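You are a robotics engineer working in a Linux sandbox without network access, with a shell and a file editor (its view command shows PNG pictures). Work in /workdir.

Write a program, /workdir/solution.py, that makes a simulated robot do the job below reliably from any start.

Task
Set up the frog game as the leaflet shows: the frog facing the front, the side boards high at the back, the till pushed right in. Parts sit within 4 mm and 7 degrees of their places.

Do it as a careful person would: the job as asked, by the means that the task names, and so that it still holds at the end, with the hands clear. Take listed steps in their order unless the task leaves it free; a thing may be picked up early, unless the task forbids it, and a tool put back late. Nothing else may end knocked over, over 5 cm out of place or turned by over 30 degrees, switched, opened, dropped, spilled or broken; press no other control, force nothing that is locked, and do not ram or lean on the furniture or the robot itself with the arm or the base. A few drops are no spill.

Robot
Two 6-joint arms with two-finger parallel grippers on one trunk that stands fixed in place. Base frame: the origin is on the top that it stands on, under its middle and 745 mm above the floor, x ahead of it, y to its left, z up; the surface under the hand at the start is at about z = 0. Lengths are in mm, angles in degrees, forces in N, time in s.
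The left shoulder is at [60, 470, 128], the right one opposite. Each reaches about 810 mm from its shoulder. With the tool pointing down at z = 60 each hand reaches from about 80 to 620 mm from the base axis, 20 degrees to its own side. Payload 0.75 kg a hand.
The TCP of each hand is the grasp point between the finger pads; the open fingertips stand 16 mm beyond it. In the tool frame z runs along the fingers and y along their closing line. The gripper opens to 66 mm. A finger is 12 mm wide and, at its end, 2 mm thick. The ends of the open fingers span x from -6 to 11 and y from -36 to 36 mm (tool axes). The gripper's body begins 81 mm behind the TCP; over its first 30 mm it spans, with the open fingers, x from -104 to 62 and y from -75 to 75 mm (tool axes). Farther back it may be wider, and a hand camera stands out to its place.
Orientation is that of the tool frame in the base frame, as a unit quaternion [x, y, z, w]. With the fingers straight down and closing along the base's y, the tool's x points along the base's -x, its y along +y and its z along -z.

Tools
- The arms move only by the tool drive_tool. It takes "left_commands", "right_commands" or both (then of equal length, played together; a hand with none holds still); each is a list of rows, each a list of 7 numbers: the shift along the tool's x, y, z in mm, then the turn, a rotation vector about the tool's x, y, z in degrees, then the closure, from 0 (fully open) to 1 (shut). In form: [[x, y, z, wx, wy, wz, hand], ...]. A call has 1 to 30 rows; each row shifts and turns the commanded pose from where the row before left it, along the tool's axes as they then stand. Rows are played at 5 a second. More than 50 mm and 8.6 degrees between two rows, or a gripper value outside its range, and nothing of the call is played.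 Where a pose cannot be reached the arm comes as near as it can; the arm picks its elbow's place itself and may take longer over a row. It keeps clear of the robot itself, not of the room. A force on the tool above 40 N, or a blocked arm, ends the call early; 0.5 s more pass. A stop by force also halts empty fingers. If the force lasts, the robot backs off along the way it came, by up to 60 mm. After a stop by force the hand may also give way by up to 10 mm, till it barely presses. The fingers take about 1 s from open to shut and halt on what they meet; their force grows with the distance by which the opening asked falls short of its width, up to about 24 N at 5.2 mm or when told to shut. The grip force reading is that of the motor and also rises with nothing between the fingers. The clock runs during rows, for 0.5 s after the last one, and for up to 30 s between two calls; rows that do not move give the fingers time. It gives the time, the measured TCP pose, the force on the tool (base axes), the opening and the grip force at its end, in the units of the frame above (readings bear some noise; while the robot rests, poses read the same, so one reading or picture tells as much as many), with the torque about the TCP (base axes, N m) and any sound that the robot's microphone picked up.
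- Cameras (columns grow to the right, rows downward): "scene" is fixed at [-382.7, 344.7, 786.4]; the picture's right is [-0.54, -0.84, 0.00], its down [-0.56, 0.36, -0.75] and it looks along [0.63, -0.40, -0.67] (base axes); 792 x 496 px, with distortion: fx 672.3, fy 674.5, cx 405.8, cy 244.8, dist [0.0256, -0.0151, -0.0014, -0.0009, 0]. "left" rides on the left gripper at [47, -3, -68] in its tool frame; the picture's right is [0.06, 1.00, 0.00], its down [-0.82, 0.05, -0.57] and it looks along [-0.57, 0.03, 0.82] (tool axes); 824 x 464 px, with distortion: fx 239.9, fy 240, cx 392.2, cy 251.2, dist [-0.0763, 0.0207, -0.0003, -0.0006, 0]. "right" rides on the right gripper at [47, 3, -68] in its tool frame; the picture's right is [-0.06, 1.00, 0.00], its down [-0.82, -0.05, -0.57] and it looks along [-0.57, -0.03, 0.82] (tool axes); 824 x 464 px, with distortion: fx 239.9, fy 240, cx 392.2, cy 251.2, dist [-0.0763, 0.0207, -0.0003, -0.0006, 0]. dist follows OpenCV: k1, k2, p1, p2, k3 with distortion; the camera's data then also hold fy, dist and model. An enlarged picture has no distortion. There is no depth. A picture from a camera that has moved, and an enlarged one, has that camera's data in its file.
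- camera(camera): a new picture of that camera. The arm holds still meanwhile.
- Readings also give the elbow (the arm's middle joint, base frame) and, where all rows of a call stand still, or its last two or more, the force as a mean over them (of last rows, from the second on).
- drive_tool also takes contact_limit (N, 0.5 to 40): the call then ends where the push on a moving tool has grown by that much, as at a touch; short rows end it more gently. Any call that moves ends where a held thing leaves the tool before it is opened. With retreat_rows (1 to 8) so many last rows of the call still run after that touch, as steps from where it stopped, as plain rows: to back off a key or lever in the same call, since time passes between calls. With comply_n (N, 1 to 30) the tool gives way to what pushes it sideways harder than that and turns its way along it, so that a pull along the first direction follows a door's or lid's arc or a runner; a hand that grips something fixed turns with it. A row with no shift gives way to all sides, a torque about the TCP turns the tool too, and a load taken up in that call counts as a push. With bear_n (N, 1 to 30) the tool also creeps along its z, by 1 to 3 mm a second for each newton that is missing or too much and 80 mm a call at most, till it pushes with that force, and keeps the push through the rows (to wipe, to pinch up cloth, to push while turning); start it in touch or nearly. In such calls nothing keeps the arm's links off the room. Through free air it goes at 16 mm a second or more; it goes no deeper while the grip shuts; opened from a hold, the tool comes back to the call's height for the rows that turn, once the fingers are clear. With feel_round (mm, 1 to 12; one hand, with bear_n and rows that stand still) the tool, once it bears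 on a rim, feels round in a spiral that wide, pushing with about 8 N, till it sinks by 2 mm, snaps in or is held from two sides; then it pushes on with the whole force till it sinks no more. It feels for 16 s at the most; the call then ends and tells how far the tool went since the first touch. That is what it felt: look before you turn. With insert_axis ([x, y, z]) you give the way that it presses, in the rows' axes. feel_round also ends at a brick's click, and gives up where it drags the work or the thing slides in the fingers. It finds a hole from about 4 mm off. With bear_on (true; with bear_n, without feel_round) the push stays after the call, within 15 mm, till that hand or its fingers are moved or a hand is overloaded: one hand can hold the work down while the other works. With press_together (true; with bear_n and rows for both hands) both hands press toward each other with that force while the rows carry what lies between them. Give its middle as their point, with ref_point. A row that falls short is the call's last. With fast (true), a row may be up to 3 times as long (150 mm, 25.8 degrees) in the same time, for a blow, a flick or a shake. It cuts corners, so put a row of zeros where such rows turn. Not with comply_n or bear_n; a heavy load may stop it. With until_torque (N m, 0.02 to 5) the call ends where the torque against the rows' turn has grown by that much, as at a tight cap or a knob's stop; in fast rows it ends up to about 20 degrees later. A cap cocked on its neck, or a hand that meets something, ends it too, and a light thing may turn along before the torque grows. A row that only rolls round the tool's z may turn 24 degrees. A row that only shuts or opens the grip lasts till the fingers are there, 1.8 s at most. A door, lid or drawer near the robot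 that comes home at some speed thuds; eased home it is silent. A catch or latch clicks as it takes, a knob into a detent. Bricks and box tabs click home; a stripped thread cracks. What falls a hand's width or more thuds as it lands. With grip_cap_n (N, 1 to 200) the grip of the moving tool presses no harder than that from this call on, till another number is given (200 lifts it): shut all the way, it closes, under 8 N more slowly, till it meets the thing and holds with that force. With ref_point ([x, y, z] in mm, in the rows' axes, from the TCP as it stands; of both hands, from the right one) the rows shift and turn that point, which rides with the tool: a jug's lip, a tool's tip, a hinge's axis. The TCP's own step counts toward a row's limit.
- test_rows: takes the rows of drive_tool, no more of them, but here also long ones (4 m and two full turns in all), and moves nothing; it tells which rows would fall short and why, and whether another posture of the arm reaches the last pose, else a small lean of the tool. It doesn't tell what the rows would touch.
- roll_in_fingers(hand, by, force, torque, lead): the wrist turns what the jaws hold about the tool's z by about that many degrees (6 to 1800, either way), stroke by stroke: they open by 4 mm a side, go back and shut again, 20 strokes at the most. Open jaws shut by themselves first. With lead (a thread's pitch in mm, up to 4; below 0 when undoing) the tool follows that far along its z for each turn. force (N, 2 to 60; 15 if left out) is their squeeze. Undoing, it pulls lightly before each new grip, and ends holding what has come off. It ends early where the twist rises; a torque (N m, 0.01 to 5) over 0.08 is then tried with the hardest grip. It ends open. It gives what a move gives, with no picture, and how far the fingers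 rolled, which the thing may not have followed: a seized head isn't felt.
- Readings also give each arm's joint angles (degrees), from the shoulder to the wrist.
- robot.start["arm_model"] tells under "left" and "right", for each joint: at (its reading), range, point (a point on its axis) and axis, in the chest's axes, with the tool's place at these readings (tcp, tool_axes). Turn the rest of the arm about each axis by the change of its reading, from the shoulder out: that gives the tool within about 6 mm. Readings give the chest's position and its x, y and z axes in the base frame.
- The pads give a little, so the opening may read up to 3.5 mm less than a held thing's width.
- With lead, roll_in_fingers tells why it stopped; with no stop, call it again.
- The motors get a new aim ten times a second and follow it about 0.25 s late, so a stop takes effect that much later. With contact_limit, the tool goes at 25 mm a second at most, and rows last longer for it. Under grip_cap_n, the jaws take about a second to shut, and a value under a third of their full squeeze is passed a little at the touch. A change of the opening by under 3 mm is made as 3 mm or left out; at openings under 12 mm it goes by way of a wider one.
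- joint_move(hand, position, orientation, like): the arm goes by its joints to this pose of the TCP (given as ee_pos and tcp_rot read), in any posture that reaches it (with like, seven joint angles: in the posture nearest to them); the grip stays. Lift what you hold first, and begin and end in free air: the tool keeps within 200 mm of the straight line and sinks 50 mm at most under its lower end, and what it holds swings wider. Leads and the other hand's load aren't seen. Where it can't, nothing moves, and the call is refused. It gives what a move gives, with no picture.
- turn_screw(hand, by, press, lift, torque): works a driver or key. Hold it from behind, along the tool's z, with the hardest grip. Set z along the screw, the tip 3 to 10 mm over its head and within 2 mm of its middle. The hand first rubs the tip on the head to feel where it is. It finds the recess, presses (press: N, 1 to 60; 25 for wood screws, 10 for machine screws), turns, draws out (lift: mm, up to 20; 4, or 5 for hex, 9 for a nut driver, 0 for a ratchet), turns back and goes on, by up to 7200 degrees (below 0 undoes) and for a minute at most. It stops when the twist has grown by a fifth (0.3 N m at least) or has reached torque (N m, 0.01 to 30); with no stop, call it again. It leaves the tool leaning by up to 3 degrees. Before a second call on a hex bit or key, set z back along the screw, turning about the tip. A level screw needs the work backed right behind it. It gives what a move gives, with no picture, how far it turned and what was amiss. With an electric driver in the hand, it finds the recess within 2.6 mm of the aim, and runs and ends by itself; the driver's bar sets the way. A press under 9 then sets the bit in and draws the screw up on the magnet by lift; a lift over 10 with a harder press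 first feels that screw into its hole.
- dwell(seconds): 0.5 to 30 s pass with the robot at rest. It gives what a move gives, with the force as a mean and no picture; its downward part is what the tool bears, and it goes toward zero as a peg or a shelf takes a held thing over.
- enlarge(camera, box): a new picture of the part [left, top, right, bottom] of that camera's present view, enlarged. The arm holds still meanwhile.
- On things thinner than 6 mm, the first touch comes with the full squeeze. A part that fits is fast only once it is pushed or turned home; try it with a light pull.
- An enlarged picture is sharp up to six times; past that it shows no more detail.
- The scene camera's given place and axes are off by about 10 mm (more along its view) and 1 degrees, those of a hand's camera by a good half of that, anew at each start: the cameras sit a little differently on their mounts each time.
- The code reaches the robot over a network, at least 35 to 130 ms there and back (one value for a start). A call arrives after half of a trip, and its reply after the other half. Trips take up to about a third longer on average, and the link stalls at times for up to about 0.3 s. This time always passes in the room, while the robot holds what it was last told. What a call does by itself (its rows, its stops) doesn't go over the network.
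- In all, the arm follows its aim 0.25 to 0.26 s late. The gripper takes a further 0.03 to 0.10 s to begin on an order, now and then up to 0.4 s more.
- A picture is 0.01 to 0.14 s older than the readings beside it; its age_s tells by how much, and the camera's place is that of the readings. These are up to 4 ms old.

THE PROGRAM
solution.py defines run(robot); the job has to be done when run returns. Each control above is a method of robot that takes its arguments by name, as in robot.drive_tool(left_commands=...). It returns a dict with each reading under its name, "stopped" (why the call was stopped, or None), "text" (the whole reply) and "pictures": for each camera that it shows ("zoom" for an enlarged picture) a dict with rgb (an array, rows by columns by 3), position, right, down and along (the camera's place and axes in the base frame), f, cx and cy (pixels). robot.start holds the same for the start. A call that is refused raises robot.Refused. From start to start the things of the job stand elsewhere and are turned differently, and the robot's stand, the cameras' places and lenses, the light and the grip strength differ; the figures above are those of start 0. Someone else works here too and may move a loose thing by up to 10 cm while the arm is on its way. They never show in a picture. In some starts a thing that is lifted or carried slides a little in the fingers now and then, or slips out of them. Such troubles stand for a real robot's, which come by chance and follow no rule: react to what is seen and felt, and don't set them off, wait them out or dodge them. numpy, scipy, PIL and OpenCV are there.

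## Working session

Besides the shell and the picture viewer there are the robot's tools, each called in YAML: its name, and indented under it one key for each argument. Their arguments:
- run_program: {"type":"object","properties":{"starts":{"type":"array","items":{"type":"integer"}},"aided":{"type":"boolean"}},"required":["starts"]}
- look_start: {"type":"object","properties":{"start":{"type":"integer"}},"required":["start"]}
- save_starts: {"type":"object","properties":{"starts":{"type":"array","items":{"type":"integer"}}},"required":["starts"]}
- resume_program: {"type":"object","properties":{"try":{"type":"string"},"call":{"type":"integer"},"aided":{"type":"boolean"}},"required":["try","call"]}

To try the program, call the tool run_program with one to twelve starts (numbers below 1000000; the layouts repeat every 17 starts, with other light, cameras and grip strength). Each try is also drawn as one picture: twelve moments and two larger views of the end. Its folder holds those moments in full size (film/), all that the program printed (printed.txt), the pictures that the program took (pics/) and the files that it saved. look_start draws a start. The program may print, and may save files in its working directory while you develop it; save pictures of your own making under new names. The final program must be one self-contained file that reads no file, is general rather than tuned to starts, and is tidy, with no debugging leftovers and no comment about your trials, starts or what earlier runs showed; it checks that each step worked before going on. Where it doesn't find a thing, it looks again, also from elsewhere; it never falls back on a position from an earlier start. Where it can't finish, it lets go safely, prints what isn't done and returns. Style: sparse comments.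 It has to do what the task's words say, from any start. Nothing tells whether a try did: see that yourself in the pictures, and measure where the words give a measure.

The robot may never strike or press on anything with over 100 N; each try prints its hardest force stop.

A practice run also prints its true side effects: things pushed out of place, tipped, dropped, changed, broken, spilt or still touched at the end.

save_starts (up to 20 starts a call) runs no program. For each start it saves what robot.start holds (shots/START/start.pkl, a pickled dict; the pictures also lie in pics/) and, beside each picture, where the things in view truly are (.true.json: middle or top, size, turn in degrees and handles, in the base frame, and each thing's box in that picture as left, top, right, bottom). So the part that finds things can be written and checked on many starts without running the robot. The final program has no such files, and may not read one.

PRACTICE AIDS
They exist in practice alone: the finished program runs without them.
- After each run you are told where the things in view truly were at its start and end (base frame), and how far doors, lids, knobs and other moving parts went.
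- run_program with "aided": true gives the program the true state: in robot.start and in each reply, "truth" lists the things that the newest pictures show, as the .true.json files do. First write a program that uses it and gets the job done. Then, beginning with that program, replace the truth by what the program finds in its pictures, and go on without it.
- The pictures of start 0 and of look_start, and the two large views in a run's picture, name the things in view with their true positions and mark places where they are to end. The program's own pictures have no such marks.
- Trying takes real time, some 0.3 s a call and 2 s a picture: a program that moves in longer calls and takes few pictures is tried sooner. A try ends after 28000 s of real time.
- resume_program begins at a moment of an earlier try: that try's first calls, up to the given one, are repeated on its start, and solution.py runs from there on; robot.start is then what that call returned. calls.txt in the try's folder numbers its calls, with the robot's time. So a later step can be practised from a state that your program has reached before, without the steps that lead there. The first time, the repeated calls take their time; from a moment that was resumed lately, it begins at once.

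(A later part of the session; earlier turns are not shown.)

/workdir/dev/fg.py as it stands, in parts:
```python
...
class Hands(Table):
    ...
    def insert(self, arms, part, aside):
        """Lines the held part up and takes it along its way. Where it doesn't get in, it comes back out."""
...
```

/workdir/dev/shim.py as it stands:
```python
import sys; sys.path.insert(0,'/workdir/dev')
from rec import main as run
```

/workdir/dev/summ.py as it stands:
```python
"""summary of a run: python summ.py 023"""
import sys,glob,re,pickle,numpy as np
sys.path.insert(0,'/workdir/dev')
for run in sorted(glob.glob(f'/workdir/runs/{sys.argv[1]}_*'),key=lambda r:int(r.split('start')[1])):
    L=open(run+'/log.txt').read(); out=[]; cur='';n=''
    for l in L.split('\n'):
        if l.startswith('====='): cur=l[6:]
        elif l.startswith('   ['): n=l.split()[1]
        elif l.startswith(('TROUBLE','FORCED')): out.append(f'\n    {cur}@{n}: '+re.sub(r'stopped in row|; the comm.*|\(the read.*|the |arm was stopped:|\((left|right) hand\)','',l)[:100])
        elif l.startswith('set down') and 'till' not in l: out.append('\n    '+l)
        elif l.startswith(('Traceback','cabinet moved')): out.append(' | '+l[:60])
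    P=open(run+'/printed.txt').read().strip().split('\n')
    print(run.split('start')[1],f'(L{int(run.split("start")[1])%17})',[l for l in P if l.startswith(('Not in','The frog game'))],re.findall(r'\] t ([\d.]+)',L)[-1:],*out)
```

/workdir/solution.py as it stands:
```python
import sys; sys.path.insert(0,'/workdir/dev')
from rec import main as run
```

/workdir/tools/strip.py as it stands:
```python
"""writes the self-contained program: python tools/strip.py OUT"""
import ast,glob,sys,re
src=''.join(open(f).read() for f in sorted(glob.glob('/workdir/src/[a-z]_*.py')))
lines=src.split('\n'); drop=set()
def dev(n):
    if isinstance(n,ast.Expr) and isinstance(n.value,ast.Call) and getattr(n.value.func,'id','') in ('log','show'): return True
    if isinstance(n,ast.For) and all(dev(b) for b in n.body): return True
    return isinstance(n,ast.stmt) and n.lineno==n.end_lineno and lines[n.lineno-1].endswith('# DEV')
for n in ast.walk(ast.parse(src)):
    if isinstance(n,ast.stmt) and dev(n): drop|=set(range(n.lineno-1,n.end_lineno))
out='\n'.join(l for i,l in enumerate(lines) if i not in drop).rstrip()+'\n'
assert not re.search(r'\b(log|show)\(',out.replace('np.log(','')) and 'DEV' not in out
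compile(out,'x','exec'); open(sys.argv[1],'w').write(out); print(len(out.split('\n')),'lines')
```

run_program:
  starts: [516,520,514,515,529,532,533,517,518,519,521,522]
  aided: true

```text
start 516: the program ran to its end; ended at 1165 s after 646 calls; force stops 0; side effects: none; picture: runs/026_start516/film.png
truly, at the start (base frame, mm): frog game cabinet middle [225.0, 16.0, 48.0], turned -82.0 degrees; arched back board middle [306.0, 236.0, 66.0], turned -10.0 degrees; sloping side board middle [320.0, 319.0, 46.0], turned -10.0 degrees; little bridge middle [235.0, -341.0, 19.0], turned -90.0 degrees; sloping side board middle [313.0, 278.0, 46.0], turned -10.0 degrees; little bridge middle [301.0, -348.0, 19.0], turned -63.0 degrees; brass frog middle [319.0, -244.0, 29.0], turned -99.0 degrees; paddle wheel middle [158.0, -340.0, 15.0], turned -15.0 degrees; token till middle [103.0, -226.0, 21.0], turned -83.0 degrees; board rest middle [313.0, 278.0, 12.0], turned -100.0 degrees; game leaflet middle [475.0, -392.0, 133.0], turned -90.0 degrees
truly, at the end (base frame, mm): frog game cabinet middle [260.0, -2.0, 48.0], turned -66.0 degrees; arched back board middle [351.0, 40.0, 120.0], turned 114.0 degrees; sloping side board middle [208.0, 118.0, 100.0], turned 24.0 degrees; little bridge middle [239.0, -103.0, 81.0], turned 114.0 degrees; sloping side board middle [314.0, -121.0, 100.0], turned 24.0 degrees; little bridge middle [171.0, 52.0, 81.0], turned -66.0 degrees; brass frog middle [290.0, 11.0, 91.0], turned -66.0 degrees; paddle wheel middle [206.0, -28.0, 86.0], turned 24.0 degrees; token till middle [185.0, -36.0, 31.0], turned -66.0 degrees; board rest middle [313.0, 278.0, 12.0], turned -100.0 degrees; game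 leaflet middle [475.0, -392.0, 133.0], turned -90.0 degrees; brass polish tin middle [515.0, 520.0, 55.0], turned -80.0 degrees
the right arm was stopped: out of reach
the right bridge is not where it was
the till is not where it was
the till is not where it was
The frog game is set up.
1328 s real

start 520: the program ran to its end; ended at 1096 s after 641 calls; force stops 0; side effects: none; picture: runs/026_start520/film.png
truly, at the start (base frame, mm): frog game cabinet middle [210.0, -31.0, 48.0], turned -84.0 degrees; arched back board middle [336.0, 212.0, 66.0], turned 35.0 degrees; sloping side board middle [288.0, 281.0, 46.0], turned 35.0 degrees; little bridge middle [293.0, -327.0, 19.0], turned -77.0 degrees; sloping side board middle [312.0, 247.0, 46.0], turned 35.0 degrees; little bridge middle [329.0, -456.0, 19.0], turned -123.0 degrees; brass frog middle [372.0, -300.0, 29.0], turned -79.0 degrees; paddle wheel middle [215.0, -436.0, 15.0], turned 25.0 degrees; token till middle [131.0, -283.0, 21.0], turned -103.0 degrees; board rest middle [312.0, 247.0, 12.0], turned -55.0 degrees; game leaflet middle [533.0, -410.0, 133.0], turned -90.0 degrees
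truly, at the end (base frame, mm): frog game cabinet middle [239.0, -43.0, 48.0], turned -71.0 degrees; arched back board middle [334.0, -11.0, 120.0], turned 109.0 degrees; sloping side board middle [197.0, 81.0, 100.0], turned 19.0 degrees; little bridge middle [155.0, 18.0, 81.0], turned -71.0 degrees; sloping side board middle [282.0, -166.0, 100.0], turned 19.0 degrees; little bridge middle [210.0, -142.0, 81.0], turned -71.0 degrees; brass frog middle [270.0, -33.0, 91.0], turned -71.0 degrees; paddle wheel middle [183.0, -62.0, 86.0], turned 19.0 degrees; token till middle [162.0, -70.0, 31.0], turned -71.0 degrees; board rest middle [311.0, 248.0, 12.0], turned -55.0 degrees; game leaflet middle [533.0, -410.0, 133.0], turned -90.0 degrees; brass polish tin middle [565.0, 470.0, 55.0], turned -80.0 degrees
The frog game is set up.
1306 s real

start 514: the program ran to its end; ended at 976 s after 586 calls; force stops 0; side effects: none; picture: runs/026_start514/film.png
truly, at the start (base frame, mm): frog game cabinet middle [199.0, -40.0, 48.0], turned -91.0 degrees; arched back board middle [400.0, 191.0, 66.0], turned 27.0 degrees; sloping side board middle [362.0, 266.0, 46.0], turned 27.0 degrees; little bridge middle [270.0, -295.0, 19.0], turned -68.0 degrees; sloping side board middle [381.0, 228.0, 46.0], turned 27.0 degrees; little bridge middle [344.0, -381.0, 19.0], turned -110.0 degrees; brass frog middle [375.0, -282.0, 29.0], turned -61.0 degrees; paddle wheel middle [253.0, -446.0, 15.0], turned -14.0 degrees; token till middle [157.0, -308.0, 21.0], turned -106.0 degrees; board rest middle [381.0, 228.0, 12.0], turned -63.0 degrees; game leaflet middle [537.0, -457.0, 133.0], turned -91.0 degrees
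truly, at the end (base frame, mm): frog game cabinet middle [230.0, -62.0, 48.0], turned -76.0 degrees; arched back board middle [327.0, -38.0, 120.0], turned 104.0 degrees; sloping side board middle [199.0, 65.0, 100.0], turned 14.0 degrees; little bridge middle [152.0, 6.0, 81.0], turned 104.0 degrees; sloping side board middle [262.0, -189.0, 100.0], turned 14.0 degrees; little bridge middle [192.0, -159.0, 81.0], turned -76.0 degrees; brass frog middle [262.0, -55.0, 91.0], turned -76.0 degrees; paddle wheel middle [172.0, -78.0, 86.0], turned 14.0 degrees; token till middle [150.0, -83.0, 31.0], turned -76.0 degrees; board rest middle [381.0, 228.0, 12.0], turned -63.0 degrees; game leaflet middle [537.0, -457.0, 133.0], turned -91.0 degrees; brass polish tin middle [565.0, 470.0, 55.0], turned -80.0 degrees
The frog game is set up.
1145 s real

start 515: the program ran to its end; ended at 1164 s after 715 calls; force stops 0; side effects: none; picture: runs/026_start515/film.png
truly, at the start (base frame, mm): frog game cabinet middle [198.0, -22.0, 48.0], turned -79.0 degrees; arched back board middle [187.0, 233.0, 66.0], turned -31.0 degrees; sloping side board middle [230.0, 305.0, 46.0], turned -31.0 degrees; little bridge middle [291.0, -375.0, 19.0], turned -97.0 degrees; sloping side board middle [209.0, 269.0, 46.0], turned -31.0 degrees; little bridge middle [380.0, -441.0, 19.0], turned -64.0 degrees; brass frog middle [357.0, -271.0, 29.0], turned -112.0 degrees; paddle wheel middle [237.0, -412.0, 15.0], turned 23.0 degrees; token till middle [109.0, -315.0, 21.0], turned -116.0 degrees; game leaflet middle [541.0, -387.0, 133.0], turned -91.0 degrees; board rest middle [209.0, 269.0, 12.0], turned -121.0 degrees; brass polish tin middle [565.0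, 470.0, 55.0], turned -80.0 degrees
truly, at the end (base frame, mm): frog game cabinet middle [221.0, -33.0, 48.0], turned -68.0 degrees; arched back board middle [314.0, 5.0, 120.0], turned 112.0 degrees; sloping side board middle [174.0, 89.0, 100.0], turned 22.0 degrees; little bridge middle [135.0, 24.0, 81.0], turned -68.0 degrees; sloping side board middle [270.0, -154.0, 100.0], turned 22.0 degrees; little bridge middle [198.0, -134.0, 81.0], turned 112.0 degrees; brass frog middle [252.0, -21.0, 91.0], turned -68.0 degrees; paddle wheel middle [167.0, -57.0, 86.0], turned 22.0 degrees; token till middle [146.0, -64.0, 31.0], turned -68.0 degrees; board rest middle [209.0, 270.0, 12.0], turned -121.0 degrees; game leaflet middle [541.0, -387.0, 133.0], turned -91.0 degrees; brass polish tin middle [565.0, 470.0, 55.0], turned -80.0 degrees
the till is not where it should be
The frog game is set up.
1421 s real

start 529: the program ran to its end; ended at 1252 s after 739 calls; force stops 0; side effects: none; picture: runs/026_start529/film.png
truly, at the start (base frame, mm): frog game cabinet middle [229.0, -12.0, 48.0], turned -71.0 degrees; arched back board middle [342.0, 241.0, 66.0], turned -20.0 degrees; sloping side board middle [370.0, 320.0, 46.0], turned -20.0 degrees; little bridge middle [290.0, -332.0, 19.0], turned -82.0 degrees; sloping side board middle [356.0, 280.0, 46.0], turned -20.0 degrees; little bridge middle [328.0, -440.0, 19.0], turned -87.0 degrees; brass frog middle [363.0, -259.0, 29.0], turned -55.0 degrees; paddle wheel middle [208.0, -468.0, 15.0], turned -14.0 degrees; token till middle [157.0, -292.0, 21.0], turned -77.0 degrees; board rest middle [356.0, 280.0, 12.0], turned -110.0 degrees; game leaflet middle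 [544.0, -418.0, 133.0], turned -91.0 degrees; brass polish tin middle [565.0, 470.0, 55.0], turned -80.0 degrees
truly, at the end (base frame, mm): frog game cabinet middle [242.0, -17.0, 48.0], turned -66.0 degrees; arched back board middle [332.0, 25.0, 120.0], turned -66.0 degrees; sloping side board middle [188.0, 102.0, 100.0], turned 24.0 degrees; little bridge middle [152.0, 35.0, 81.0], turned -66.0 degrees; sloping side board middle [295.0, -136.0, 100.0], turned 24.0 degrees; little bridge middle [223.0, -119.0, 81.0], turned -66.0 degrees; brass frog middle [271.0, -4.0, 91.0], turned -66.0 degrees; paddle wheel middle [188.0, -43.0, 86.0], turned 24.0 degrees; token till middle [167.0, -52.0, 31.0], turned -66.0 degrees; board rest middle [356.0, 281.0, 12.0], turned -110.0 degrees; game leaflet middle [544.0, -418.0, 133.0], turned -91.0 degrees; brass polish tin middle [565.0, 470.0, 55.0], turned -80.0 degrees
the left bridge is not where it should be
the left bridge is not where it should be
The frog game is set up.
1453 s real

start 532: the program ran to its end; ended at 1202 s after 728 calls; force stops 0; side effects: none; picture: runs/026_start532/film.png
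truly, at the start (base frame, mm): frog game cabinet middle [198.0, -22.0, 48.0], turned -79.0 degrees; arched back board middle [187.0, 233.0, 66.0], turned -31.0 degrees; sloping side board middle [230.0, 305.0, 46.0], turned -31.0 degrees; little bridge middle [291.0, -375.0, 19.0], turned -97.0 degrees; sloping side board middle [209.0, 269.0, 46.0], turned -31.0 degrees; little bridge middle [380.0, -441.0, 19.0], turned -64.0 degrees; brass frog middle [357.0, -271.0, 29.0], turned -112.0 degrees; paddle wheel middle [237.0, -412.0, 15.0], turned 23.0 degrees; token till middle [109.0, -315.0, 21.0], turned -116.0 degrees; game leaflet middle [541.0, -387.0, 133.0], turned -91.0 degrees; board rest middle [209.0, 269.0, 12.0], turned -121.0 degrees
truly, at the end (base frame, mm): frog game cabinet middle [222.0, -33.0, 48.0], turned -68.0 degrees; arched back board middle [314.0, 5.0, 120.0], turned 112.0 degrees; sloping side board middle [174.0, 88.0, 100.0], turned 22.0 degrees; little bridge middle [135.0, 23.0, 81.0], turned -68.0 degrees; sloping side board middle [272.0, -154.0, 100.0], turned 22.0 degrees; little bridge middle [199.0, -135.0, 81.0], turned 112.0 degrees; brass frog middle [253.0, -21.0, 91.0], turned -68.0 degrees; paddle wheel middle [167.0, -56.0, 86.0], turned 22.0 degrees; token till middle [146.0, -65.0, 31.0], turned -68.0 degrees; board rest middle [209.0, 270.0, 12.0], turned -121.0 degrees; game leaflet middle [541.0, -387.0, 133.0], turned -91.0 degrees; brass polish tin middle [565.0, 470.0, 55.0], turned -80.0 degrees
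the till does not go in
The frog game is set up.
1473 s real

start 533: the program ran to its end; ended at 1080 s after 655 calls; force stops 0; side effects: none; picture: runs/026_start533/film.png
truly, at the start (base frame, mm): frog game cabinet middle [225.0, 16.0, 48.0], turned -82.0 degrees; arched back board middle [306.0, 236.0, 66.0], turned -10.0 degrees; sloping side board middle [320.0, 319.0, 46.0], turned -10.0 degrees; little bridge middle [235.0, -341.0, 19.0], turned -90.0 degrees; sloping side board middle [313.0, 278.0, 46.0], turned -10.0 degrees; little bridge middle [301.0, -348.0, 19.0], turned -63.0 degrees; brass frog middle [319.0, -244.0, 29.0], turned -99.0 degrees; paddle wheel middle [158.0, -340.0, 15.0], turned -15.0 degrees; token till middle [103.0, -226.0, 21.0], turned -83.0 degrees; board rest middle [313.0, 278.0, 12.0], turned -100.0 degrees; game leaflet middle [475.0, -392.0, 133.0], turned -90.0 degrees
truly, at the end (base frame, mm): frog game cabinet middle [258.0, -1.0, 48.0], turned -66.0 degrees; arched back board middle [350.0, 40.0, 120.0], turned 114.0 degrees; sloping side board middle [207.0, 119.0, 100.0], turned 24.0 degrees; little bridge middle [238.0, -102.0, 81.0], turned -66.0 degrees; sloping side board middle [311.0, -121.0, 100.0], turned 24.0 degrees; little bridge middle [170.0, 53.0, 81.0], turned -66.0 degrees; brass frog middle [289.0, 12.0, 91.0], turned -66.0 degrees; paddle wheel middle [205.0, -27.0, 86.0], turned 24.0 degrees; token till middle [184.0, -35.0, 31.0], turned -66.0 degrees; board rest middle [313.0, 278.0, 12.0], turned -100.0 degrees; game leaflet middle [475.0, -392.0, 133.0], turned -90.0 degrees; brass polish tin middle [515.0, 520.0, 55.0], turned -80.0 degrees
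the right arm was stopped: out of reach
The frog game is set up.
1300 s real

start 517: the program ran to its end; ended at 1186 s after 718 calls; force stops 0; side effects: none; picture: runs/026_start517/film.png
truly, at the start (base frame, mm): frog game cabinet middle [241.0, -5.0, 48.0], turned -83.0 degrees; arched back board middle [223.0, 217.0, 66.0], turned 3.0 degrees; sloping side board middle [219.0, 301.0, 46.0], turned 3.0 degrees; little bridge middle [324.0, -339.0, 19.0], turned -102.0 degrees; sloping side board middle [221.0, 259.0, 46.0], turned 3.0 degrees; little bridge middle [310.0, -451.0, 19.0], turned -77.0 degrees; brass frog middle [380.0, -208.0, 29.0], turned -77.0 degrees; paddle wheel middle [235.0, -433.0, 15.0], turned -38.0 degrees; token till middle [120.0, -280.0, 21.0], turned -105.0 degrees; board rest middle [221.0, 259.0, 12.0], turned -87.0 degrees; game leaflet middle [539.0, -448.0, 133.0], turned -88.0 degrees; brass polish tin middle [565.0, 470.0, 55.0], turned -80.0 degrees
truly, at the end (base frame, mm): frog game cabinet middle [266.0, -19.0, 48.0], turned -71.0 degrees; arched back board middle [360.0, 13.0, 120.0], turned 109.0 degrees; sloping side board middle [225.0, 105.0, 100.0], turned 19.0 degrees; little bridge middle [182.0, 42.0, 81.0], turned -71.0 degrees; sloping side board middle [308.0, -143.0, 100.0], turned 19.0 degrees; little bridge middle [236.0, -119.0, 81.0], turned 109.0 degrees; brass frog middle [297.0, -9.0, 91.0], turned -71.0 degrees; paddle wheel middle [210.0, -40.0, 86.0], turned 19.0 degrees; token till middle [188.0, -46.0, 31.0], turned -71.0 degrees; board rest middle [220.0, 264.0, 12.0], turned -88.0 degrees; game leaflet middle [539.0, -448.0, 133.0], turned -88.0 degrees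; brass polish tin middle [565.0, 470.0, 55.0], turned -80.0 degrees
the frog is not where it was
the right arm does not reach
The frog game is set up.
1400 s real

start 518: the program ran to its end; ended at 1171 s after 639 calls; force stops 0; side effects: none; picture: runs/026_start518/film.png
truly, at the start (base frame, mm): frog game cabinet middle [186.0, -78.0, 48.0], turned -92.0 degrees; arched back board middle [229.0, 171.0, 66.0], turned -14.0 degrees; sloping side board middle [248.0, 252.0, 46.0], turned -14.0 degrees; little bridge middle [115.0, -328.0, 19.0], turned -73.0 degrees; sloping side board middle [239.0, 212.0, 46.0], turned -14.0 degrees; little bridge middle [326.0, -455.0, 19.0], turned -90.0 degrees; brass frog middle [421.0, -231.0, 29.0], turned -83.0 degrees; paddle wheel middle [267.0, -502.0, 15.0], turned 5.0 degrees; token till middle [262.0, -310.0, 21.0], turned -80.0 degrees; board rest middle [239.0, 212.0, 12.0], turned -104.0 degrees; game leaflet middle [495.0, -502.0, 133.0], turned -90.0 degrees; brass polish tin middle [515.0, 420.0, 55.0], turned -80.0 degrees
truly, at the end (base frame, mm): frog game cabinet middle [204.0, -91.0, 48.0], turned -83.0 degrees; arched back board middle [304.0, -80.0, 120.0], turned 97.0 degrees; sloping side board middle [190.0, 38.0, 100.0], turned 7.0 degrees; little bridge middle [155.0, -183.0, 81.0], turned -83.0 degrees; sloping side board middle [220.0, -222.0, 100.0], turned 7.0 degrees; little bridge middle [135.0, -14.0, 81.0], turned -83.0 degrees; brass frog middle [237.0, -87.0, 91.0], turned -84.0 degrees; paddle wheel middle [145.0, -99.0, 86.0], turned 7.0 degrees; token till middle [123.0, -102.0, 31.0], turned -83.0 degrees; board rest middle [239.0, 214.0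, 12.0], turned -103.0 degrees; game leaflet middle [495.0, -502.0, 133.0], turned -90.0 degrees; brass polish tin middle [515.0, 420.0, 55.0], turned -80.0 degrees
the left arm was stopped: stopped in row 7 (left hand): the held thing left the tool; the commanded pose is now the measured one
the till is not where it was
The frog game is set up.
1285 s real

start 519: the program ran to its end; ended at 1282 s after 755 calls; force stops 0; side effects: none; picture: runs/026_start519/film.png
truly, at the start (base frame, mm): frog game cabinet middle [180.0, -50.0, 48.0], turned -90.0 degrees; arched back board middle [392.0, 219.0, 66.0], turned 36.0 degrees; sloping side board middle [343.0, 287.0, 46.0], turned 36.0 degrees; little bridge middle [304.0, -407.0, 19.0], turned -86.0 degrees; sloping side board middle [368.0, 253.0, 46.0], turned 36.0 degrees; little bridge middle [323.0, -282.0, 19.0], turned -89.0 degrees; brass frog middle [370.0, -155.0, 29.0], turned -77.0 degrees; paddle wheel middle [223.0, -448.0, 15.0], turned 0.0 degrees; token till middle [188.0, -298.0, 21.0], turned -101.0 degrees; board rest middle [368.0, 253.0, 12.0], turned -54.0 degrees; game leaflet middle [530.0, -422.0, 133.0], turned -85.0 degrees; brass polish tin middle [565.0, 470.0, 55.0], turned -80.0 degrees
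truly, at the end (base frame, mm): frog game cabinet middle [211.0, -66.0, 48.0], turned -76.0 degrees; arched back board middle [308.0, -43.0, 120.0], turned 104.0 degrees; sloping side board middle [180.0, 61.0, 100.0], turned 14.0 degrees; little bridge middle [173.0, -163.0, 81.0], turned -76.0 degrees; sloping side board middle [242.0, -193.0, 100.0], turned 14.0 degrees; little bridge middle [132.0, 2.0, 81.0], turned -76.0 degrees; brass frog middle [242.0, -58.0, 91.0], turned -76.0 degrees; paddle wheel middle [153.0, -80.0, 86.0], turned 14.0 degrees; token till middle [131.0, -87.0, 31.0], turned -76.0 degrees; board rest middle [367.0, 254.0, 12.0], turned -54.0 degrees; game leaflet middle [530.0, -422.0, 133.0], turned -85.0 degrees; brass polish tin middle [565.0, 470.0, 55.0], turned -80.0 degrees
the left arm was stopped: out of reach
the left arm was stopped: out of reach
the left arm was stopped: out of reach
the left arm was stopped: out of reach
the left arm was stopped: out of reach
the left arm was stopped: out of reach
the left arm was stopped: out of reach
the left arm was stopped: out of reach
the left arm was stopped: out of reach
the left arm was stopped: out of reach
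the left arm was stopped: out of reach
the left arm was stopped: out of reach
the left arm was stopped: out of reach
the left arm was stopped: out of reach
the left arm was stopped: out of reach
the left arm was stopped: out of reach
the left arm was stopped: out of reach
the left arm was stopped: out of reach
the left arm was stopped: out of reach
the left arm was stopped: out of reach
The frog game is set up.
1409 s real

start 521: the program ran to its end; ended at 898 s after 538 calls; force stops 0; side effects: none; picture: runs/026_start521/film.png
truly, at the start (base frame, mm): frog game cabinet middle [234.0, -32.0, 48.0], turned -73.0 degrees; arched back board middle [405.0, 237.0, 66.0], turned -8.0 degrees; sloping side board middle [417.0, 320.0, 46.0], turned -8.0 degrees; little bridge middle [352.0, -303.0, 19.0], turned -84.0 degrees; sloping side board middle [411.0, 279.0, 46.0], turned -8.0 degrees; little bridge middle [413.0, -412.0, 19.0], turned -63.0 degrees; brass frog middle [423.0, -252.0, 29.0], turned -74.0 degrees; paddle wheel middle [291.0, -461.0, 15.0], turned 23.0 degrees; token till middle [230.0, -316.0, 21.0], turned -95.0 degrees; board rest middle [411.0, 279.0, 12.0], turned -98.0 degrees; game leaflet middle [589.0, -456.0, 133.0], turned -91.0 degrees
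truly, at the end (base frame, mm): frog game cabinet middle [242.0, -35.0, 48.0], turned -70.0 degrees; arched back board middle [336.0, 0.0, 120.0], turned 110.0 degrees; sloping side board middle [198.0, 88.0, 100.0], turned 20.0 degrees; little bridge middle [157.0, 24.0, 81.0], turned -70.0 degrees; sloping side board middle [288.0, -158.0, 100.0], turned 20.0 degrees; little bridge middle [216.0, -136.0, 81.0], turned 110.0 degrees; brass frog middle [273.0, -24.0, 91.0], turned -70.0 degrees; paddle wheel middle [187.0, -56.0, 86.0], turned 20.0 degrees; token till middle [166.0, -64.0, 31.0], turned -70.0 degrees; board rest middle [411.0, 280.0, 12.0], turned -98.0 degrees; game leaflet middle [589.0, -456.0, 133.0], turned -91.0 degrees; brass polish tin middle [615.0, 470.0, 55.0], turned -80.0 degrees
The frog game is set up.
967 s real

start 522: the program ran to its end; ended at 983 s after 563 calls; force stops 0; side effects: none; picture: runs/026_start522/film.png
truly, at the start (base frame, mm): frog game cabinet middle [201.0, -8.0, 48.0], turned -77.0 degrees; arched back board middle [273.0, 249.0, 66.0], turned 21.0 degrees; sloping side board middle [243.0, 327.0, 46.0], turned 21.0 degrees; little bridge middle [292.0, -424.0, 19.0], turned -77.0 degrees; sloping side board middle [258.0, 288.0, 46.0], turned 21.0 degrees; little bridge middle [387.0, -322.0, 19.0], turned -69.0 degrees; brass frog middle [344.0, -229.0, 29.0], turned -63.0 degrees; paddle wheel middle [240.0, -454.0, 15.0], turned -3.0 degrees; token till middle [214.0, -258.0, 21.0], turned -95.0 degrees; board rest middle [258.0, 288.0, 12.0], turned -69.0 degrees; game leaflet middle [536.0, -386.0, 133.0], turned -92.0 degrees; brass polish tin middle [565.0, 470.0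, 55.0], turned -80.0 degrees
truly, at the end (base frame, mm): frog game cabinet middle [234.0, -17.0, 48.0], turned -63.0 degrees; arched back board middle [323.0, 28.0, 120.0], turned 117.0 degrees; sloping side board middle [176.0, 100.0, 100.0], turned 27.0 degrees; little bridge middle [218.0, -119.0, 81.0], turned 117.0 degrees; sloping side board middle [291.0, -134.0, 100.0], turned 27.0 degrees; little bridge middle [142.0, 33.0, 81.0], turned 117.0 degrees; brass frog middle [263.0, -3.0, 91.0], turned -63.0 degrees; paddle wheel middle [180.0, -43.0, 86.0], turned 26.0 degrees; token till middle [161.0, -54.0, 31.0], turned -63.0 degrees; board rest middle [257.0, 289.0, 12.0], turned -69.0 degrees; game leaflet middle [536.0, -386.0, 133.0], turned -92.0 degrees; brass polish tin middle [565.0, 470.0, 55.0], turned -80.0 degrees
The frog game is set up.
1105 s real
```

```bash
cd /workdir/dev; python summ.py 026 | uniq -c | cut -c1-170; cd ..; python tools/strip.py solution.py
```

```text
      1 514 (L4) ['The frog game is set up.'] ['964.0']  | cabinet moved [21.48 32.16  0.36  0.06  0.08 15.26]
      1 515 (L5) ['The frog game is set up.'] ['1155.9'] 
      1     till@600: TROUBLE till is not where it should be  | cabinet moved [15.6  21.3   0.18  0.   -0.04 10.09]
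      1 516 (L6) ['The frog game is set up.'] ['1156.6'] 
      1     paddle wheel@133: TROUBLE right  out of reach 
      1     right bridge@238: TROUBLE right bridge is not where it was 
      1     till@465: TROUBLE till is not where it was 
      1     till@546: TROUBLE till is not where it was  | cabinet moved [23.54 32.17 -0.69 -0.03 -0.08 15.74]
      1 517 (L7) ['The frog game is set up.'] ['1177.7'] 
      1     frog@88: TROUBLE frog is not where it was 
      1     left bridge@206: TROUBLE right arm does not reach 
      1     set down left bridge 0 [ 319.48 -216.27   40.12]  | cabinet moved [18.18 23.7  -0.01 -0.01 -0.12 11.34]
      1 518 (L8) ['The frog game is set up.'] ['1151.9'] 
      1     right side board@318: TROUBLE left   7 : held thing left tool 
      1     till@526: TROUBLE till is not where it was  | cabinet moved [13.   18.57  1.    0.02  0.01  9.51]
      1 519 (L9) ['The frog game is set up.'] ['1270.3'] 
      1     till@505: TROUBLE left  out of reach 
      3     till@505: TROUBLE2 left  out of reach 
      1     till@505: TROUBLE left  out of reach 
      3     till@505: TROUBLE2 left  out of reach 
      1     till@505: TROUBLE left  out of reach 
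      3     till@505: TROUBLE2 left  out of reach 
      1     till@505: TROUBLE left  out of reach 
      3     till@505: TROUBLE2 left  out of reach 
      1     till@505: TROUBLE left  out of reach 
      2     till@505: TROUBLE2 left  out of reach 
      1     till@505: TROUBLE2 left  out of reach  | cabinet moved [16.16 31.76  0.53  0.08  0.02 14.04]
      1 520 (L10) ['The frog game is set up.'] ['1083.5']  | cabinet moved [15.54 27.51 -0.23  0.05  0.02 12.84]
      1 521 (L11) ['The frog game is set up.'] ['889.9']  | cabinet moved [ 6.6   7.81  0.05  0.02 -0.01  3.56]
      1 522 (L12) ['The frog game is set up.'] ['974.6']  | cabinet moved [17.31 29.95 -0.36  0.   -0.06 13.35]
      1 529 (L2) ['The frog game is set up.'] ['1244.0'] 
      1     left bridge@200: TROUBLE left bridge is not where it should be 
      1     set down left bridge 0 [ 317.74 -243.41   27.15] 
      1     left bridge@249: TROUBLE left bridge is not where it should be 
      1     set down left bridge 0 [ 319.15 -247.25   30.3 ]  | cabinet moved [ 9.52  9.89 -0.43 -0.02 -0.03  5.41]
      1 532 (L5) ['The frog game is set up.'] ['1194.1'] 
      1     till@626: TROUBLE till does not go in  | cabinet moved [16.2  21.53  0.35  0.02 -0.   10.44]
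      1 533 (L6) ['The frog game is set up.'] ['1071.5'] 
      1     paddle wheel@136: TROUBLE right  out of reach  | cabinet moved [22.37 30.33 -0.27 -0.04 -0.04 15.65]
1815 lines
```

run_program:
  starts: [600,601]

```text
start 600: the program ran to its end; ended at 1431 s after 814 calls; force stops 0; side effects: none; picture: runs/027_start600/film.png
truly, at the start (base frame, mm): frog game cabinet middle [198.0, -22.0, 48.0], turned -79.0 degrees; arched back board middle [187.0, 233.0, 66.0], turned -31.0 degrees; sloping side board middle [230.0, 305.0, 46.0], turned -31.0 degrees; little bridge middle [291.0, -375.0, 19.0], turned -97.0 degrees; sloping side board middle [209.0, 269.0, 46.0], turned -31.0 degrees; little bridge middle [380.0, -441.0, 19.0], turned -64.0 degrees; brass frog middle [357.0, -271.0, 29.0], turned -112.0 degrees; paddle wheel middle [237.0, -412.0, 15.0], turned 23.0 degrees; token till middle [109.0, -315.0, 21.0], turned -116.0 degrees; game leaflet middle [541.0, -387.0, 133.0], turned -91.0 degrees; board rest middle [209.0, 269.0, 12.0], turned -121.0 degrees; brass polish tin middle [565.0, 470.0, 55.0], turned -80.0 degrees
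truly, at the end (base frame, mm): frog game cabinet middle [220.0, -34.0, 48.0], turned -68.0 degrees; arched back board middle [313.0, 4.0, 120.0], turned 112.0 degrees; sloping side board middle [173.0, 88.0, 100.0], turned 22.0 degrees; little bridge middle [134.0, 23.0, 81.0], turned -68.0 degrees; sloping side board middle [269.0, -155.0, 100.0], turned 22.0 degrees; little bridge middle [196.0, -135.0, 81.0], turned 112.0 degrees; brass frog middle [251.0, -22.0, 91.0], turned -68.0 degrees; paddle wheel middle [166.0, -57.0, 86.0], turned 22.0 degrees; token till middle [144.0, -65.0, 31.0], turned -68.0 degrees; board rest middle [209.0, 270.0, 12.0], turned -121.0 degrees; game leaflet middle [541.0, -387.0, 133.0], turned -91.0 degrees; brass polish tin middle [565.0, 470.0, 55.0], turned -80.0 degrees
the cabinet is not where it was
the cabinet is not where it was
The frog game is set up.

start 601: the program ran to its end; ended at 1060 s after 634 calls; force stops 0; side effects: none; picture: runs/027_start601/film.png
truly, at the start (base frame, mm): frog game cabinet middle [225.0, 16.0, 48.0], turned -82.0 degrees; arched back board middle [306.0, 236.0, 66.0], turned -10.0 degrees; sloping side board middle [320.0, 319.0, 46.0], turned -10.0 degrees; little bridge middle [235.0, -341.0, 19.0], turned -90.0 degrees; sloping side board middle [313.0, 277.0, 46.0], turned -10.0 degrees; little bridge middle [301.0, -348.0, 19.0], turned -63.0 degrees; brass frog middle [319.0, -244.0, 29.0], turned -99.0 degrees; paddle wheel middle [158.0, -340.0, 15.0], turned -15.0 degrees; token till middle [103.0, -226.0, 21.0], turned -83.0 degrees; board rest middle [313.0, 277.0, 12.0], turned -100.0 degrees; game leaflet middle [475.0, -392.0, 133.0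], turned -90.0 degrees; brass polish tin middle [515.0, 520.0, 55.0], turned -80.0 degrees
truly, at the end (base frame, mm): frog game cabinet middle [263.0, 3.0, 48.0], turned -66.0 degrees; arched back board middle [354.0, 43.0, 120.0], turned 114.0 degrees; sloping side board middle [211.0, 123.0, 100.0], turned 24.0 degrees; little bridge middle [242.0, -99.0, 81.0], turned -66.0 degrees; sloping side board middle [316.0, -116.0, 100.0], turned 24.0 degrees; little bridge middle [174.0, 56.0, 81.0], turned -66.0 degrees; brass frog middle [292.0, 16.0, 91.0], turned -66.0 degrees; paddle wheel middle [208.0, -21.0, 86.0], turned 24.0 degrees; token till middle [188.0, -31.0, 31.0], turned -66.0 degrees; board rest middle [313.0, 279.0, 12.0], turned -100.0 degrees; game leaflet middle [475.0, -392.0, 133.0], turned -90.0 degrees; brass polish tin middle [515.0, 520.0, 55.0], turned -80.0 degrees
the frog is not where it was
the right arm was stopped: out of reach
the right arm was stopped: stopped in row 6 (right hand): the held thing left the tool; the commanded pose is now the measured one
The frog game is set up.
```

```bash
cd /workdir; cp solution.py dev/bak/fallback1.py; f=runs/026_start519/log.txt; n=$(grep -n "TROUBLE the left arm was" $f | head -1 | cut -d: -f1); sed -n "$((n-14)),$((n+12))p" $f | cut -c1-330; echo ...; n=$(grep -n "TROUBLE. the left arm was" $f | tail -1 | cut -d: -f1); sed -n "$((n-4)),$((n+22))p" $f | cut -c1-330; for s in 516 533; do f=runs/026_start$s/log.txt; n=$(grep -n "^STOP" $f | head -1 | cut -d: -f1); sed -n "$((n-8)),$((n+8))p" $f | cut -c1-330; done
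```

```text
plan till 22.78 right [17.86 -4.   35.15] [ -15.69   -0.   -179.32] 8
  route left 25 [array([230., 340., 240.])]
  route right 25 [array([ 194., -295.,  157.]), array([ 223., -357.,  100.])]
refit till 0.87 [-2.64 -1.29 -0.25 -0.02  0.01  0.03]
   [ 502 refit ] t 844.1
  approach [ 1.33  0.34 -0.88]
refit till 0.87 [-0.35  0.11  0.04 -0.   -0.02 -0.04]
   [ 505 refit ] t 848.2
grasp off [ 2.05  0.69 -1.14  0.16  0.    0.06] width 7.2
  watch left -61.17 80 -50
  watch left -47.73 60 -50
  route left 14 [array([157., 258., 261.]), array([-19.,  97., 227.]), array([-87., -23., 139.])]
STOP 510 left the left arm was stopped: out of reach | t: 875.6 left hand out of reach, approached as far as the arm can: row 24 (row 24: the arm would meet the robot's body; short by 7.0 mm and 1.0 degrees) left joints allow a turn about the tool's z of: [0.0, 0.0]

TROUBLE the left arm was stopped: out of reach
STOP 516 left the left arm was stopped: out of reach | t: 885.1 left hand out of reach, approached as far as the arm can: row 1 (row 1: the arm would meet the robot's body; short by 5.0 mm and 0.0 degrees) left joints allow a turn about the tool's z of: [0.0, 0.0]

TROUBLE2 the left arm was stopped: out of reach
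STOP 522 left the left arm was stopped: out of reach | t: 894.4 left hand out of reach, approached as far as the arm can: row 1 (row 1: the arm would meet the robot's body; short by 7.0 mm and 0.0 degrees) left joints allow a turn about the tool's z of: [0.0, 0.0]

TROUBLE2 the left arm was stopped: out of reach
STOP 528 left the left arm was stopped: out of reach | t: 903.4 left hand out of reach, approached as far as the arm can: row 1 (row 1: the arm would meet the robot's body; short by 5.0 mm and 0.0 degrees) left joints allow a turn about the tool's z of: [0.0, 0.0]

TROUBLE2 the left arm was stopped: out of reach
===== till
  watch left -61.17 80 -50
  route left 25 [array([-107.,  -33.,  139.])]
...

TROUBLE2 the left arm was stopped: out of reach
STOP 598 left the left arm was stopped: out of reach | t: 1000.3 left hand out of reach, approached as far as the arm can: row 1 (row 1: the arm would meet the robot's body; short by 5.0 mm and 0.0 degrees) left joints allow a turn about the tool's z of: [0.0, 0.0]

TROUBLE2 the left arm was stopped: out of reach
set down till 0 [ 252.99 -354.54   34.39]
  route right 25 [array([ 253., -354.,   79.])]
===== inspect
  route right 25 [array([ 230., -340.,  240.])]
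  route left 25 [array([-60., 109., 300.]), array([110., 204., 255.]), array([230., 340., 240.])]
  watch right -55.08 40 -15
  route right 25 [array([ 144., -107.,  260.])]
  watch left -45.58 -60 -15
  route left 25 [array([271.,  48., 312.])]
sight [(0.73, 222), (0.83, 230), (0.74, 84)] cab [-1.7  -2.06  0.39  0.18] slip [ 0.67 -0.6  -1.51 -0.08  0.11 -0.55]
   [ 609 sight ] t 1038.9
   [ 611 sight ] t 1038.9
sits frog [-0.11 -0.6  -0.85 -0.11 -0.99 -0.44]
sight [(0.72, 222), (0.66, 146), (0.94, 85)] cab [ 0.18  0.42  0.47 -0.04] slip [-0.26 -1.04  0.74  1.56 -1.22 -1.35]
   [ 613 sight ] t 1041.7
   [ 615 sight ] t 1041.7
sits paddle wheel [-0.39  0.49  0.31 -0.37  1.5   0.99]
sight [(0.76, 219), (0.62, 192), (0.93, 86)] cab [-0.04 -0.17  0.05 -0.03] slip [ 0.07 -0.7   0.51 -0.58 -1.01 -0.36]
   [ 617 sight ] t 1044.7
   [ 619 sight ] t 1044.7
sits left bridge [-0.02  0.36 -0.19  0.    1.01  1.22]
sight [(0.75, 221), (0.62, 180), (0.94, 89)] cab [ 0.06 -0.17 -0.15 -0.05] slip [0.34 0.63 0.23 0.58 0.12 0.44]
   [ 127 sight ] t 245.8
sits frog [-0.42 -0.25 -0.01 -0.42 -0.22  0.17]
===== paddle wheel
plan paddle wheel 10.1 right [ 0.   -4.29  7.06] [-7.85  7.85 89.75] 58
  route left 25 [array([230., 340., 240.])]
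  route right 25 [array([264.,  23., 159.]), array([ 169., -339.,   87.])]
refit paddle wheel 0.86 [-1.31 -2.15 -0.18 -0.02 -0.    0.1 ]
   [ 133 refit ] t 267.1
STOP 135 right the right arm was stopped: out of reach | t: 269.4 right hand out of reach, approached as far as the arm can: row 7 (row 7: the arm would meet the robot's body; short by 4.0 mm and 0.0 degrees) right joints allow a turn about the tool's z of: [120.0, -130.0]

TROUBLE the right arm was stopped: out of reach
  route right 25 [array([ 230., -340.,  240.])]
===== paddle wheel
plan paddle wheel 15.45 right [3. 0. 4.] [0. 0. 0.] 29
  route right 25 [array([ 167., -336.,   83.])]
refit paddle wheel 0.84 [ 0.6   0.47 -0.23 -0.01  0.    0.49]
   [ 144 refit ] t 288.8
   [ 130 sight ] t 246.9
sits frog [-0.61  0.39  0.12 -0.61  0.66  0.3 ]
===== paddle wheel
plan paddle wheel 9.89 right [ 0.   -4.29  7.06] [-7.85  7.85 89.75] 58
  route left 25 [array([230., 340., 240.])]
  route right 25 [array([265.,  22., 160.]), array([ 171., -340.,   87.])]
refit paddle wheel 0.66 [-0.7  -0.62 -0.08 -0.01 -0.01 -0.16]
   [ 136 refit ] t 268.8
STOP 138 right the right arm was stopped: out of reach | t: 270.9 right hand out of reach, approached as far as the arm can: row 6 (row 6: the arm would meet the robot's body; short by 5.0 mm and 0.0 degrees) right joints allow a turn about the tool's z of: [120.0, -220.0]

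TROUBLE the right arm was stopped: out of reach
  route right 25 [array([ 230., -340.,  240.])]
===== paddle wheel
plan paddle wheel 15.45 right [3. 0. 4.] [0. 0. 0.] 29
  route right 25 [array([ 167., -336.,   83.])]
refit paddle wheel 0.81 [ 0.71  0.28 -0.14 -0.01  0.    0.04]
   [ 147 refit ] t 290.4
```

```bash
cd /workdir; grep -rl "test_rows" runs/*/solution.py dev/*.py dev/bak -r | head; cat > solution.py <<'EOF'
import sys; sys.path.insert(0,'/workdir/dev')
from fg import *
import fg, time
def run(robot):
    def t(**k):
        t0=time.time(); r=robot.test_rows(**k); print({k:v for k,v in r.items() if k not in('text','pictures')}); print(r['text'], round(time.time()-t0,2)); print()
    t(left_commands=[[10,0,0,0,0,0,0]])
    t(left_commands=[[100,-40,0,0,0,0,0],[100,-40,0,0,0,0,0],[100,-40,0,0,0,0,0],[-100,40,0,0,0,0,0]])
    t(left_commands=[[10,-4,0,0,0,0,0]]*30)
    print(robot.dwell(seconds=0.5)['t'])
EOF
```

```text
runs/003_start15/solution.py
runs/010_start0/solution.py
runs/019_start40/solution.py
dev/t_base.py
```

run_program:
  starts: [0]
  aided: true

```text
start 0: the program ran to its end; ended at 1 s after 4 calls; force stops 0; side effects: none; picture: runs/028_start0/film.png
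truly, at the start (base frame, mm): frog game cabinet middle [198.0, -11.0, 48.0], turned -83.0 degrees; arched back board middle [277.0, 202.0, 66.0], turned 3.0 degrees; sloping side board middle [273.0, 286.0, 46.0], turned 3.0 degrees; little bridge middle [305.0, -323.0, 19.0], turned -124.0 degrees; sloping side board middle [275.0, 244.0, 46.0], turned 3.0 degrees; little bridge middle [325.0, -454.0, 19.0], turned -64.0 degrees; brass frog middle [340.0, -219.0, 29.0], turned -60.0 degrees; paddle wheel middle [270.0, -449.0, 15.0], turned -2.0 degrees; token till middle [80.0, -266.0, 21.0], turned -128.0 degrees; board rest middle [275.0, 244.0, 12.0], turned -87.0 degrees; game leaflet middle [518.0, -433.0, 133.0], turned -86.0 degrees
truly, at the end (base frame, mm): frog game cabinet middle [198.0, -11.0, 48.0], turned -83.0 degrees; arched back board middle [277.0, 202.0, 66.0], turned 3.0 degrees; sloping side board middle [273.0, 286.0, 46.0], turned 3.0 degrees; little bridge middle [305.0, -323.0, 19.0], turned -124.0 degrees; sloping side board middle [275.0, 244.0, 46.0], turned 3.0 degrees; little bridge middle [325.0, -454.0, 19.0], turned -64.0 degrees; brass frog middle [340.0, -219.0, 29.0], turned -60.0 degrees; paddle wheel middle [270.0, -449.0, 15.0], turned -2.0 degrees; token till middle [80.0, -266.0, 21.0], turned -128.0 degrees; board rest middle [275.0, 244.0, 12.0], turned -87.0 degrees; game leaflet middle [518.0, -433.0, 133.0], turned -86.0 degrees
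e': 'little bridge', 'centre': [325.0, -454.0, 19.0], 'size': [74.0, 18.0, 38.0], 'yaw': -64.0, 'tilt': 0, 'foot_top_z': [0.0, 39.0]}, {'name': 'brass frog', 'centre': [340.0, -219.0, 29.0], 'size': [54.0, 61.0, 57.0], 'yaw': -60.0, 'tilt': 0, 'foot_top_z': [0.0, 57.0]}, {'name': 'paddle wheel', 'centre': [270.0, -449.0, 15.0], 'size': [29.0, 29.0, 58.0], 'yaw': -2.0, 'tilt': 90, 'foot_top_z': [0.0, 29.0]}, {'name': 'token till', 'centre': [80.0, -266.0, 21.0], 'size': [116.0, 112.0, 42.0], 'yaw': -128.0, 'tilt': 0, 'foot_top_z': [0.0, 42.0]}, {'name': 'board rest', 'centre': [275.0, 244.0, 12.0], 'size': [120.0, 150.0, 24.0], 'yaw': -87.0, 'tilt': 0, 'foot_top_z': [0.0, 24.0]}, {'name': 'game leaflet', 'centre': [518.0, -433.0, 133.0], 'size': [420.0, 193.0, 265.0], 'yaw': -86.0, 'tilt': 0, 'foot_top_z': [0.0, 265.0]}]}
every row is in reach 0.09

{'stopped': None, 'every row is in reach': '', 'truth': [{'name': 'frog game cabinet', 'centre': [198.0, -11.0, 48.0], 'size': [280.0, 220.0, 96.0], 'yaw': -83.0, 'tilt': 0, 'foot_top_z': [0.0, 96.0]}, {'name': 'arched back board', 'centre': [277.0, 202.0, 66.0], 'size': [236.0, 6.0, 115.0], 'yaw': 3.0, 'tilt': 0, 'foot_top_z': [9.0, 124.0]}, {'name': 'sloping side board', 'centre': [273.0, 286.0, 46.0], 'size': [172.0, 6.0, 75.0], 'yaw': 3.0, 'tilt': 0, 'foot_top_z': [9.0, 84.0]}, {'name': 'little bridge', 'centre': [305.0, -323.0, 19.0], 'size': [74.0, 18.0, 38.0], 'yaw': -124.0, 'tilt': 0, 'foot_top_z': [0.0, 39.0]}, {'name': 'sloping side board', 'centre': [275.0, 244.0, 46.0], 'size': [172.0, 6.0, 75.0], 'yaw': 3.0, 'tilt': 0, 'foot_top_z': [9.0, 84.0]}, {'name': 'little bridge', 'centre': [325.0, -454.0, 19.0], 'size': [74.0, 18.0, 38.0], 'yaw': -64.0, 'tilt': 0, 'foot_top_z': [0.0, 39.0]}, {'name': 'brass frog', 'centre':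 [340.0, -219.0, 29.0], 'size': [54.0, 61.0, 57.0], 'yaw': -60.0, 'tilt': 0, 'foot_top_z': [0.0, 57.0]}, {'name': 'paddle wheel', 'centre': [270.0, -449.0, 15.0], 'size': [29.0, 29.0, 58.0], 'yaw': -2.0, 'tilt': 90, 'foot_top_z': [0.0, 29.0]}, {'name': 'token till', 'centre': [80.0, -266.0, 21.0], 'size': [116.0, 112.0, 42.0], 'yaw': -128.0, 'tilt': 0, 'foot_top_z': [0.0, 42.0]}, {'name': 'board rest', 'centre': [275.0, 244.0, 12.0], 'size': [120.0, 150.0, 24.0], 'yaw': -87.0, 'tilt': 0, 'foot_top_z': [0.0, 24.0]}, {'name': 'game leaflet', 'centre': [518.0, -433.0, 133.0], 'size': [420.0, 193.0, 265.0], 'yaw': -86.0, 'tilt': 0, 'foot_top_z': [0.0, 265.0]}]}
every row is in reach 0.1

1.4
```

```bash
cd /workdir; cp dev/shim.py solution.py; cat dev/t_base.py | head -50; tail -c 2500 runs/019_start40/printed.txt; grep -h "STOP" runs/02*/log.txt | grep -i "out of reach" | cut -c1-260 | sed 's/.*as the arm can: //' | sed 's/row [0-9]*//g; s/short by.*//' | sort | uniq -c
```

```text
from vz import *
import fg,re
fg.log=lambda *a:None
def run(robot):
    a=Arm(robot,'right'); a.anchor(); a.go(a.berth); out=[]; f=open('log.txt','w')
    for opening in (26,):
      a.grip(opening)
      for bearing in (80,10):
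        for z in (35,100):
          for yaw in (0,45,90,135,180):
            for lean in (-25,0,25):
                P=lambda r,z=z: shift(60,-470)@flat(0,0,bearing)@down(r,0,z,yaw,lean)
                if a.solve(P(280)) is None: continue
                T=a.command; rows=[]
                path=[a.fk(q) for q in np.linspace(a.aim,a.solve(P(280)),7)[1:]]+[P(r) for r in range(240,70,-8)]
                for G in path:
                    rows.append(to_vec(inv(T)@G).tolist()+[1-opening/66]); T=G
                t=robot.test_rows(right_commands=rows)['text']
                print(bearing,z,yaw,lean,t[:400],file=f); out.append((bearing,z,yaw,lean,t))
    pickle.dump(out,open('out.pkl','wb'))
3.0, 265.0], 'yaw': -90.0, 'tilt': 0, 'foot_top_z': [0.0, 265.0]}, {'name': 'board rest', 'centre': [313.0, 277.0, 12.0], 'size': [120.0, 150.0, 24.0], 'yaw': -100.0, 'tilt': 0, 'foot_top_z': [0.0, 24.0]}]}
{'stopped': None, 'text': 'every row is in reach', 'every row is in reach': '', 'truth': [{'name': 'frog game cabinet', 'centre': [225.0, 16.0, 48.0], 'size': [280.0, 220.0, 96.0], 'yaw': -82.0, 'tilt': 0, 'foot_top_z': [0.0, 96.0]}, {'name': 'arched back board', 'centre': [306.0, 236.0, 66.0], 'size': [236.0, 6.0, 115.0], 'yaw': -10.0, 'tilt': 0, 'foot_top_z': [9.0, 124.0]}, {'name': 'sloping side board', 'centre': [320.0, 319.0, 46.0], 'size': [172.0, 6.0, 75.0], 'yaw': -10.0, 'tilt': 0, 'foot_top_z': [9.0, 84.0]}, {'name': 'little bridge', 'centre': [235.0, -341.0, 19.0], 'size': [74.0, 18.0, 38.0], 'yaw': -90.0, 'tilt': 0, 'foot_top_z': [0.0, 39.0]}, {'name': 'sloping side board', 'centre': [313.0, 277.0, 46.0], 'size': [172.0, 6.0, 75.0], 'yaw': -10.0, 'tilt': 0, 'foot_top_z': [9.0, 84.0]}, {'name': 'little bridge', 'centre': [301.0, -348.0, 19.0], 'size': [74.0, 18.0, 38.0],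 'yaw': -63.0, 'tilt': 0, 'foot_top_z': [0.0, 39.0]}, {'name': 'brass frog', 'centre': [319.0, -244.0, 29.0], 'size': [54.0, 61.0, 57.0], 'yaw': -99.0, 'tilt': 0, 'foot_top_z': [0.0, 57.0]}, {'name': 'paddle wheel', 'centre': [158.0, -340.0, 15.0], 'size': [29.0, 29.0, 58.0], 'yaw': -15.0, 'tilt': 90, 'foot_top_z': [0.0, 29.0]}, {'name': 'token till', 'centre': [103.0, -226.0, 21.0], 'size': [116.0, 112.0, 42.0], 'yaw': -83.0, 'tilt': 0, 'foot_top_z': [0.0, 42.0]}, {'name': 'game leaflet', 'centre': [475.0, -392.0, 133.0], 'size': [420.0, 193.0, 265.0], 'yaw': -90.0, 'tilt': 0, 'foot_top_z': [0.0, 265.0]}, {'name': 'board rest', 'centre': [313.0, 277.0, 12.0], 'size': [120.0, 150.0, 24.0], 'yaw': -100.0, 'tilt': 0, 'foot_top_z': [0.0, 24.0]}]}
0 0 [(130, ''), (110, ''), (190, '')]
0 45 [(160, ''), (150, ''), (170, '')]
0 90 [(170, ''), (160, ''), (170, '')]
0 135 [(170, ''), (180, ''), (160, '')]
0 170 [(150, ''), (240, ''), (240, 'ik')]
0 -45 [(170, ''), (150, ''), (180, '')]
0 -90 [(170, ''), (170, ''), (160, '')]
0 -135 [(170, ''), (190, ''), (150, '')]
60 0 [(130, ''), (120, ''), (190, '')]
60 45 [(160, ''), (140, ''), (170, '')]
60 90 [(170, ''), (170, ''), (180, '')]
60 135 [(240, ''), (240, ''), (240, '')]
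60 170 [(240, ''), (240, ''), (240, 'ik')]
60 -45 [(170, ''), (150, ''), (180, '')]
60 -90 [(170, ''), (170, ''), (170, '')]
60 -135 [(170, ''), (180, ''), (160, '')]
     26  (: the arm would meet the robot's body; 
      1 STOP 267 left the left arm was stopped: out of reach | t: 602.8
      1 STOP 269 left the left arm was stopped: out of reach | t: 605.6
```

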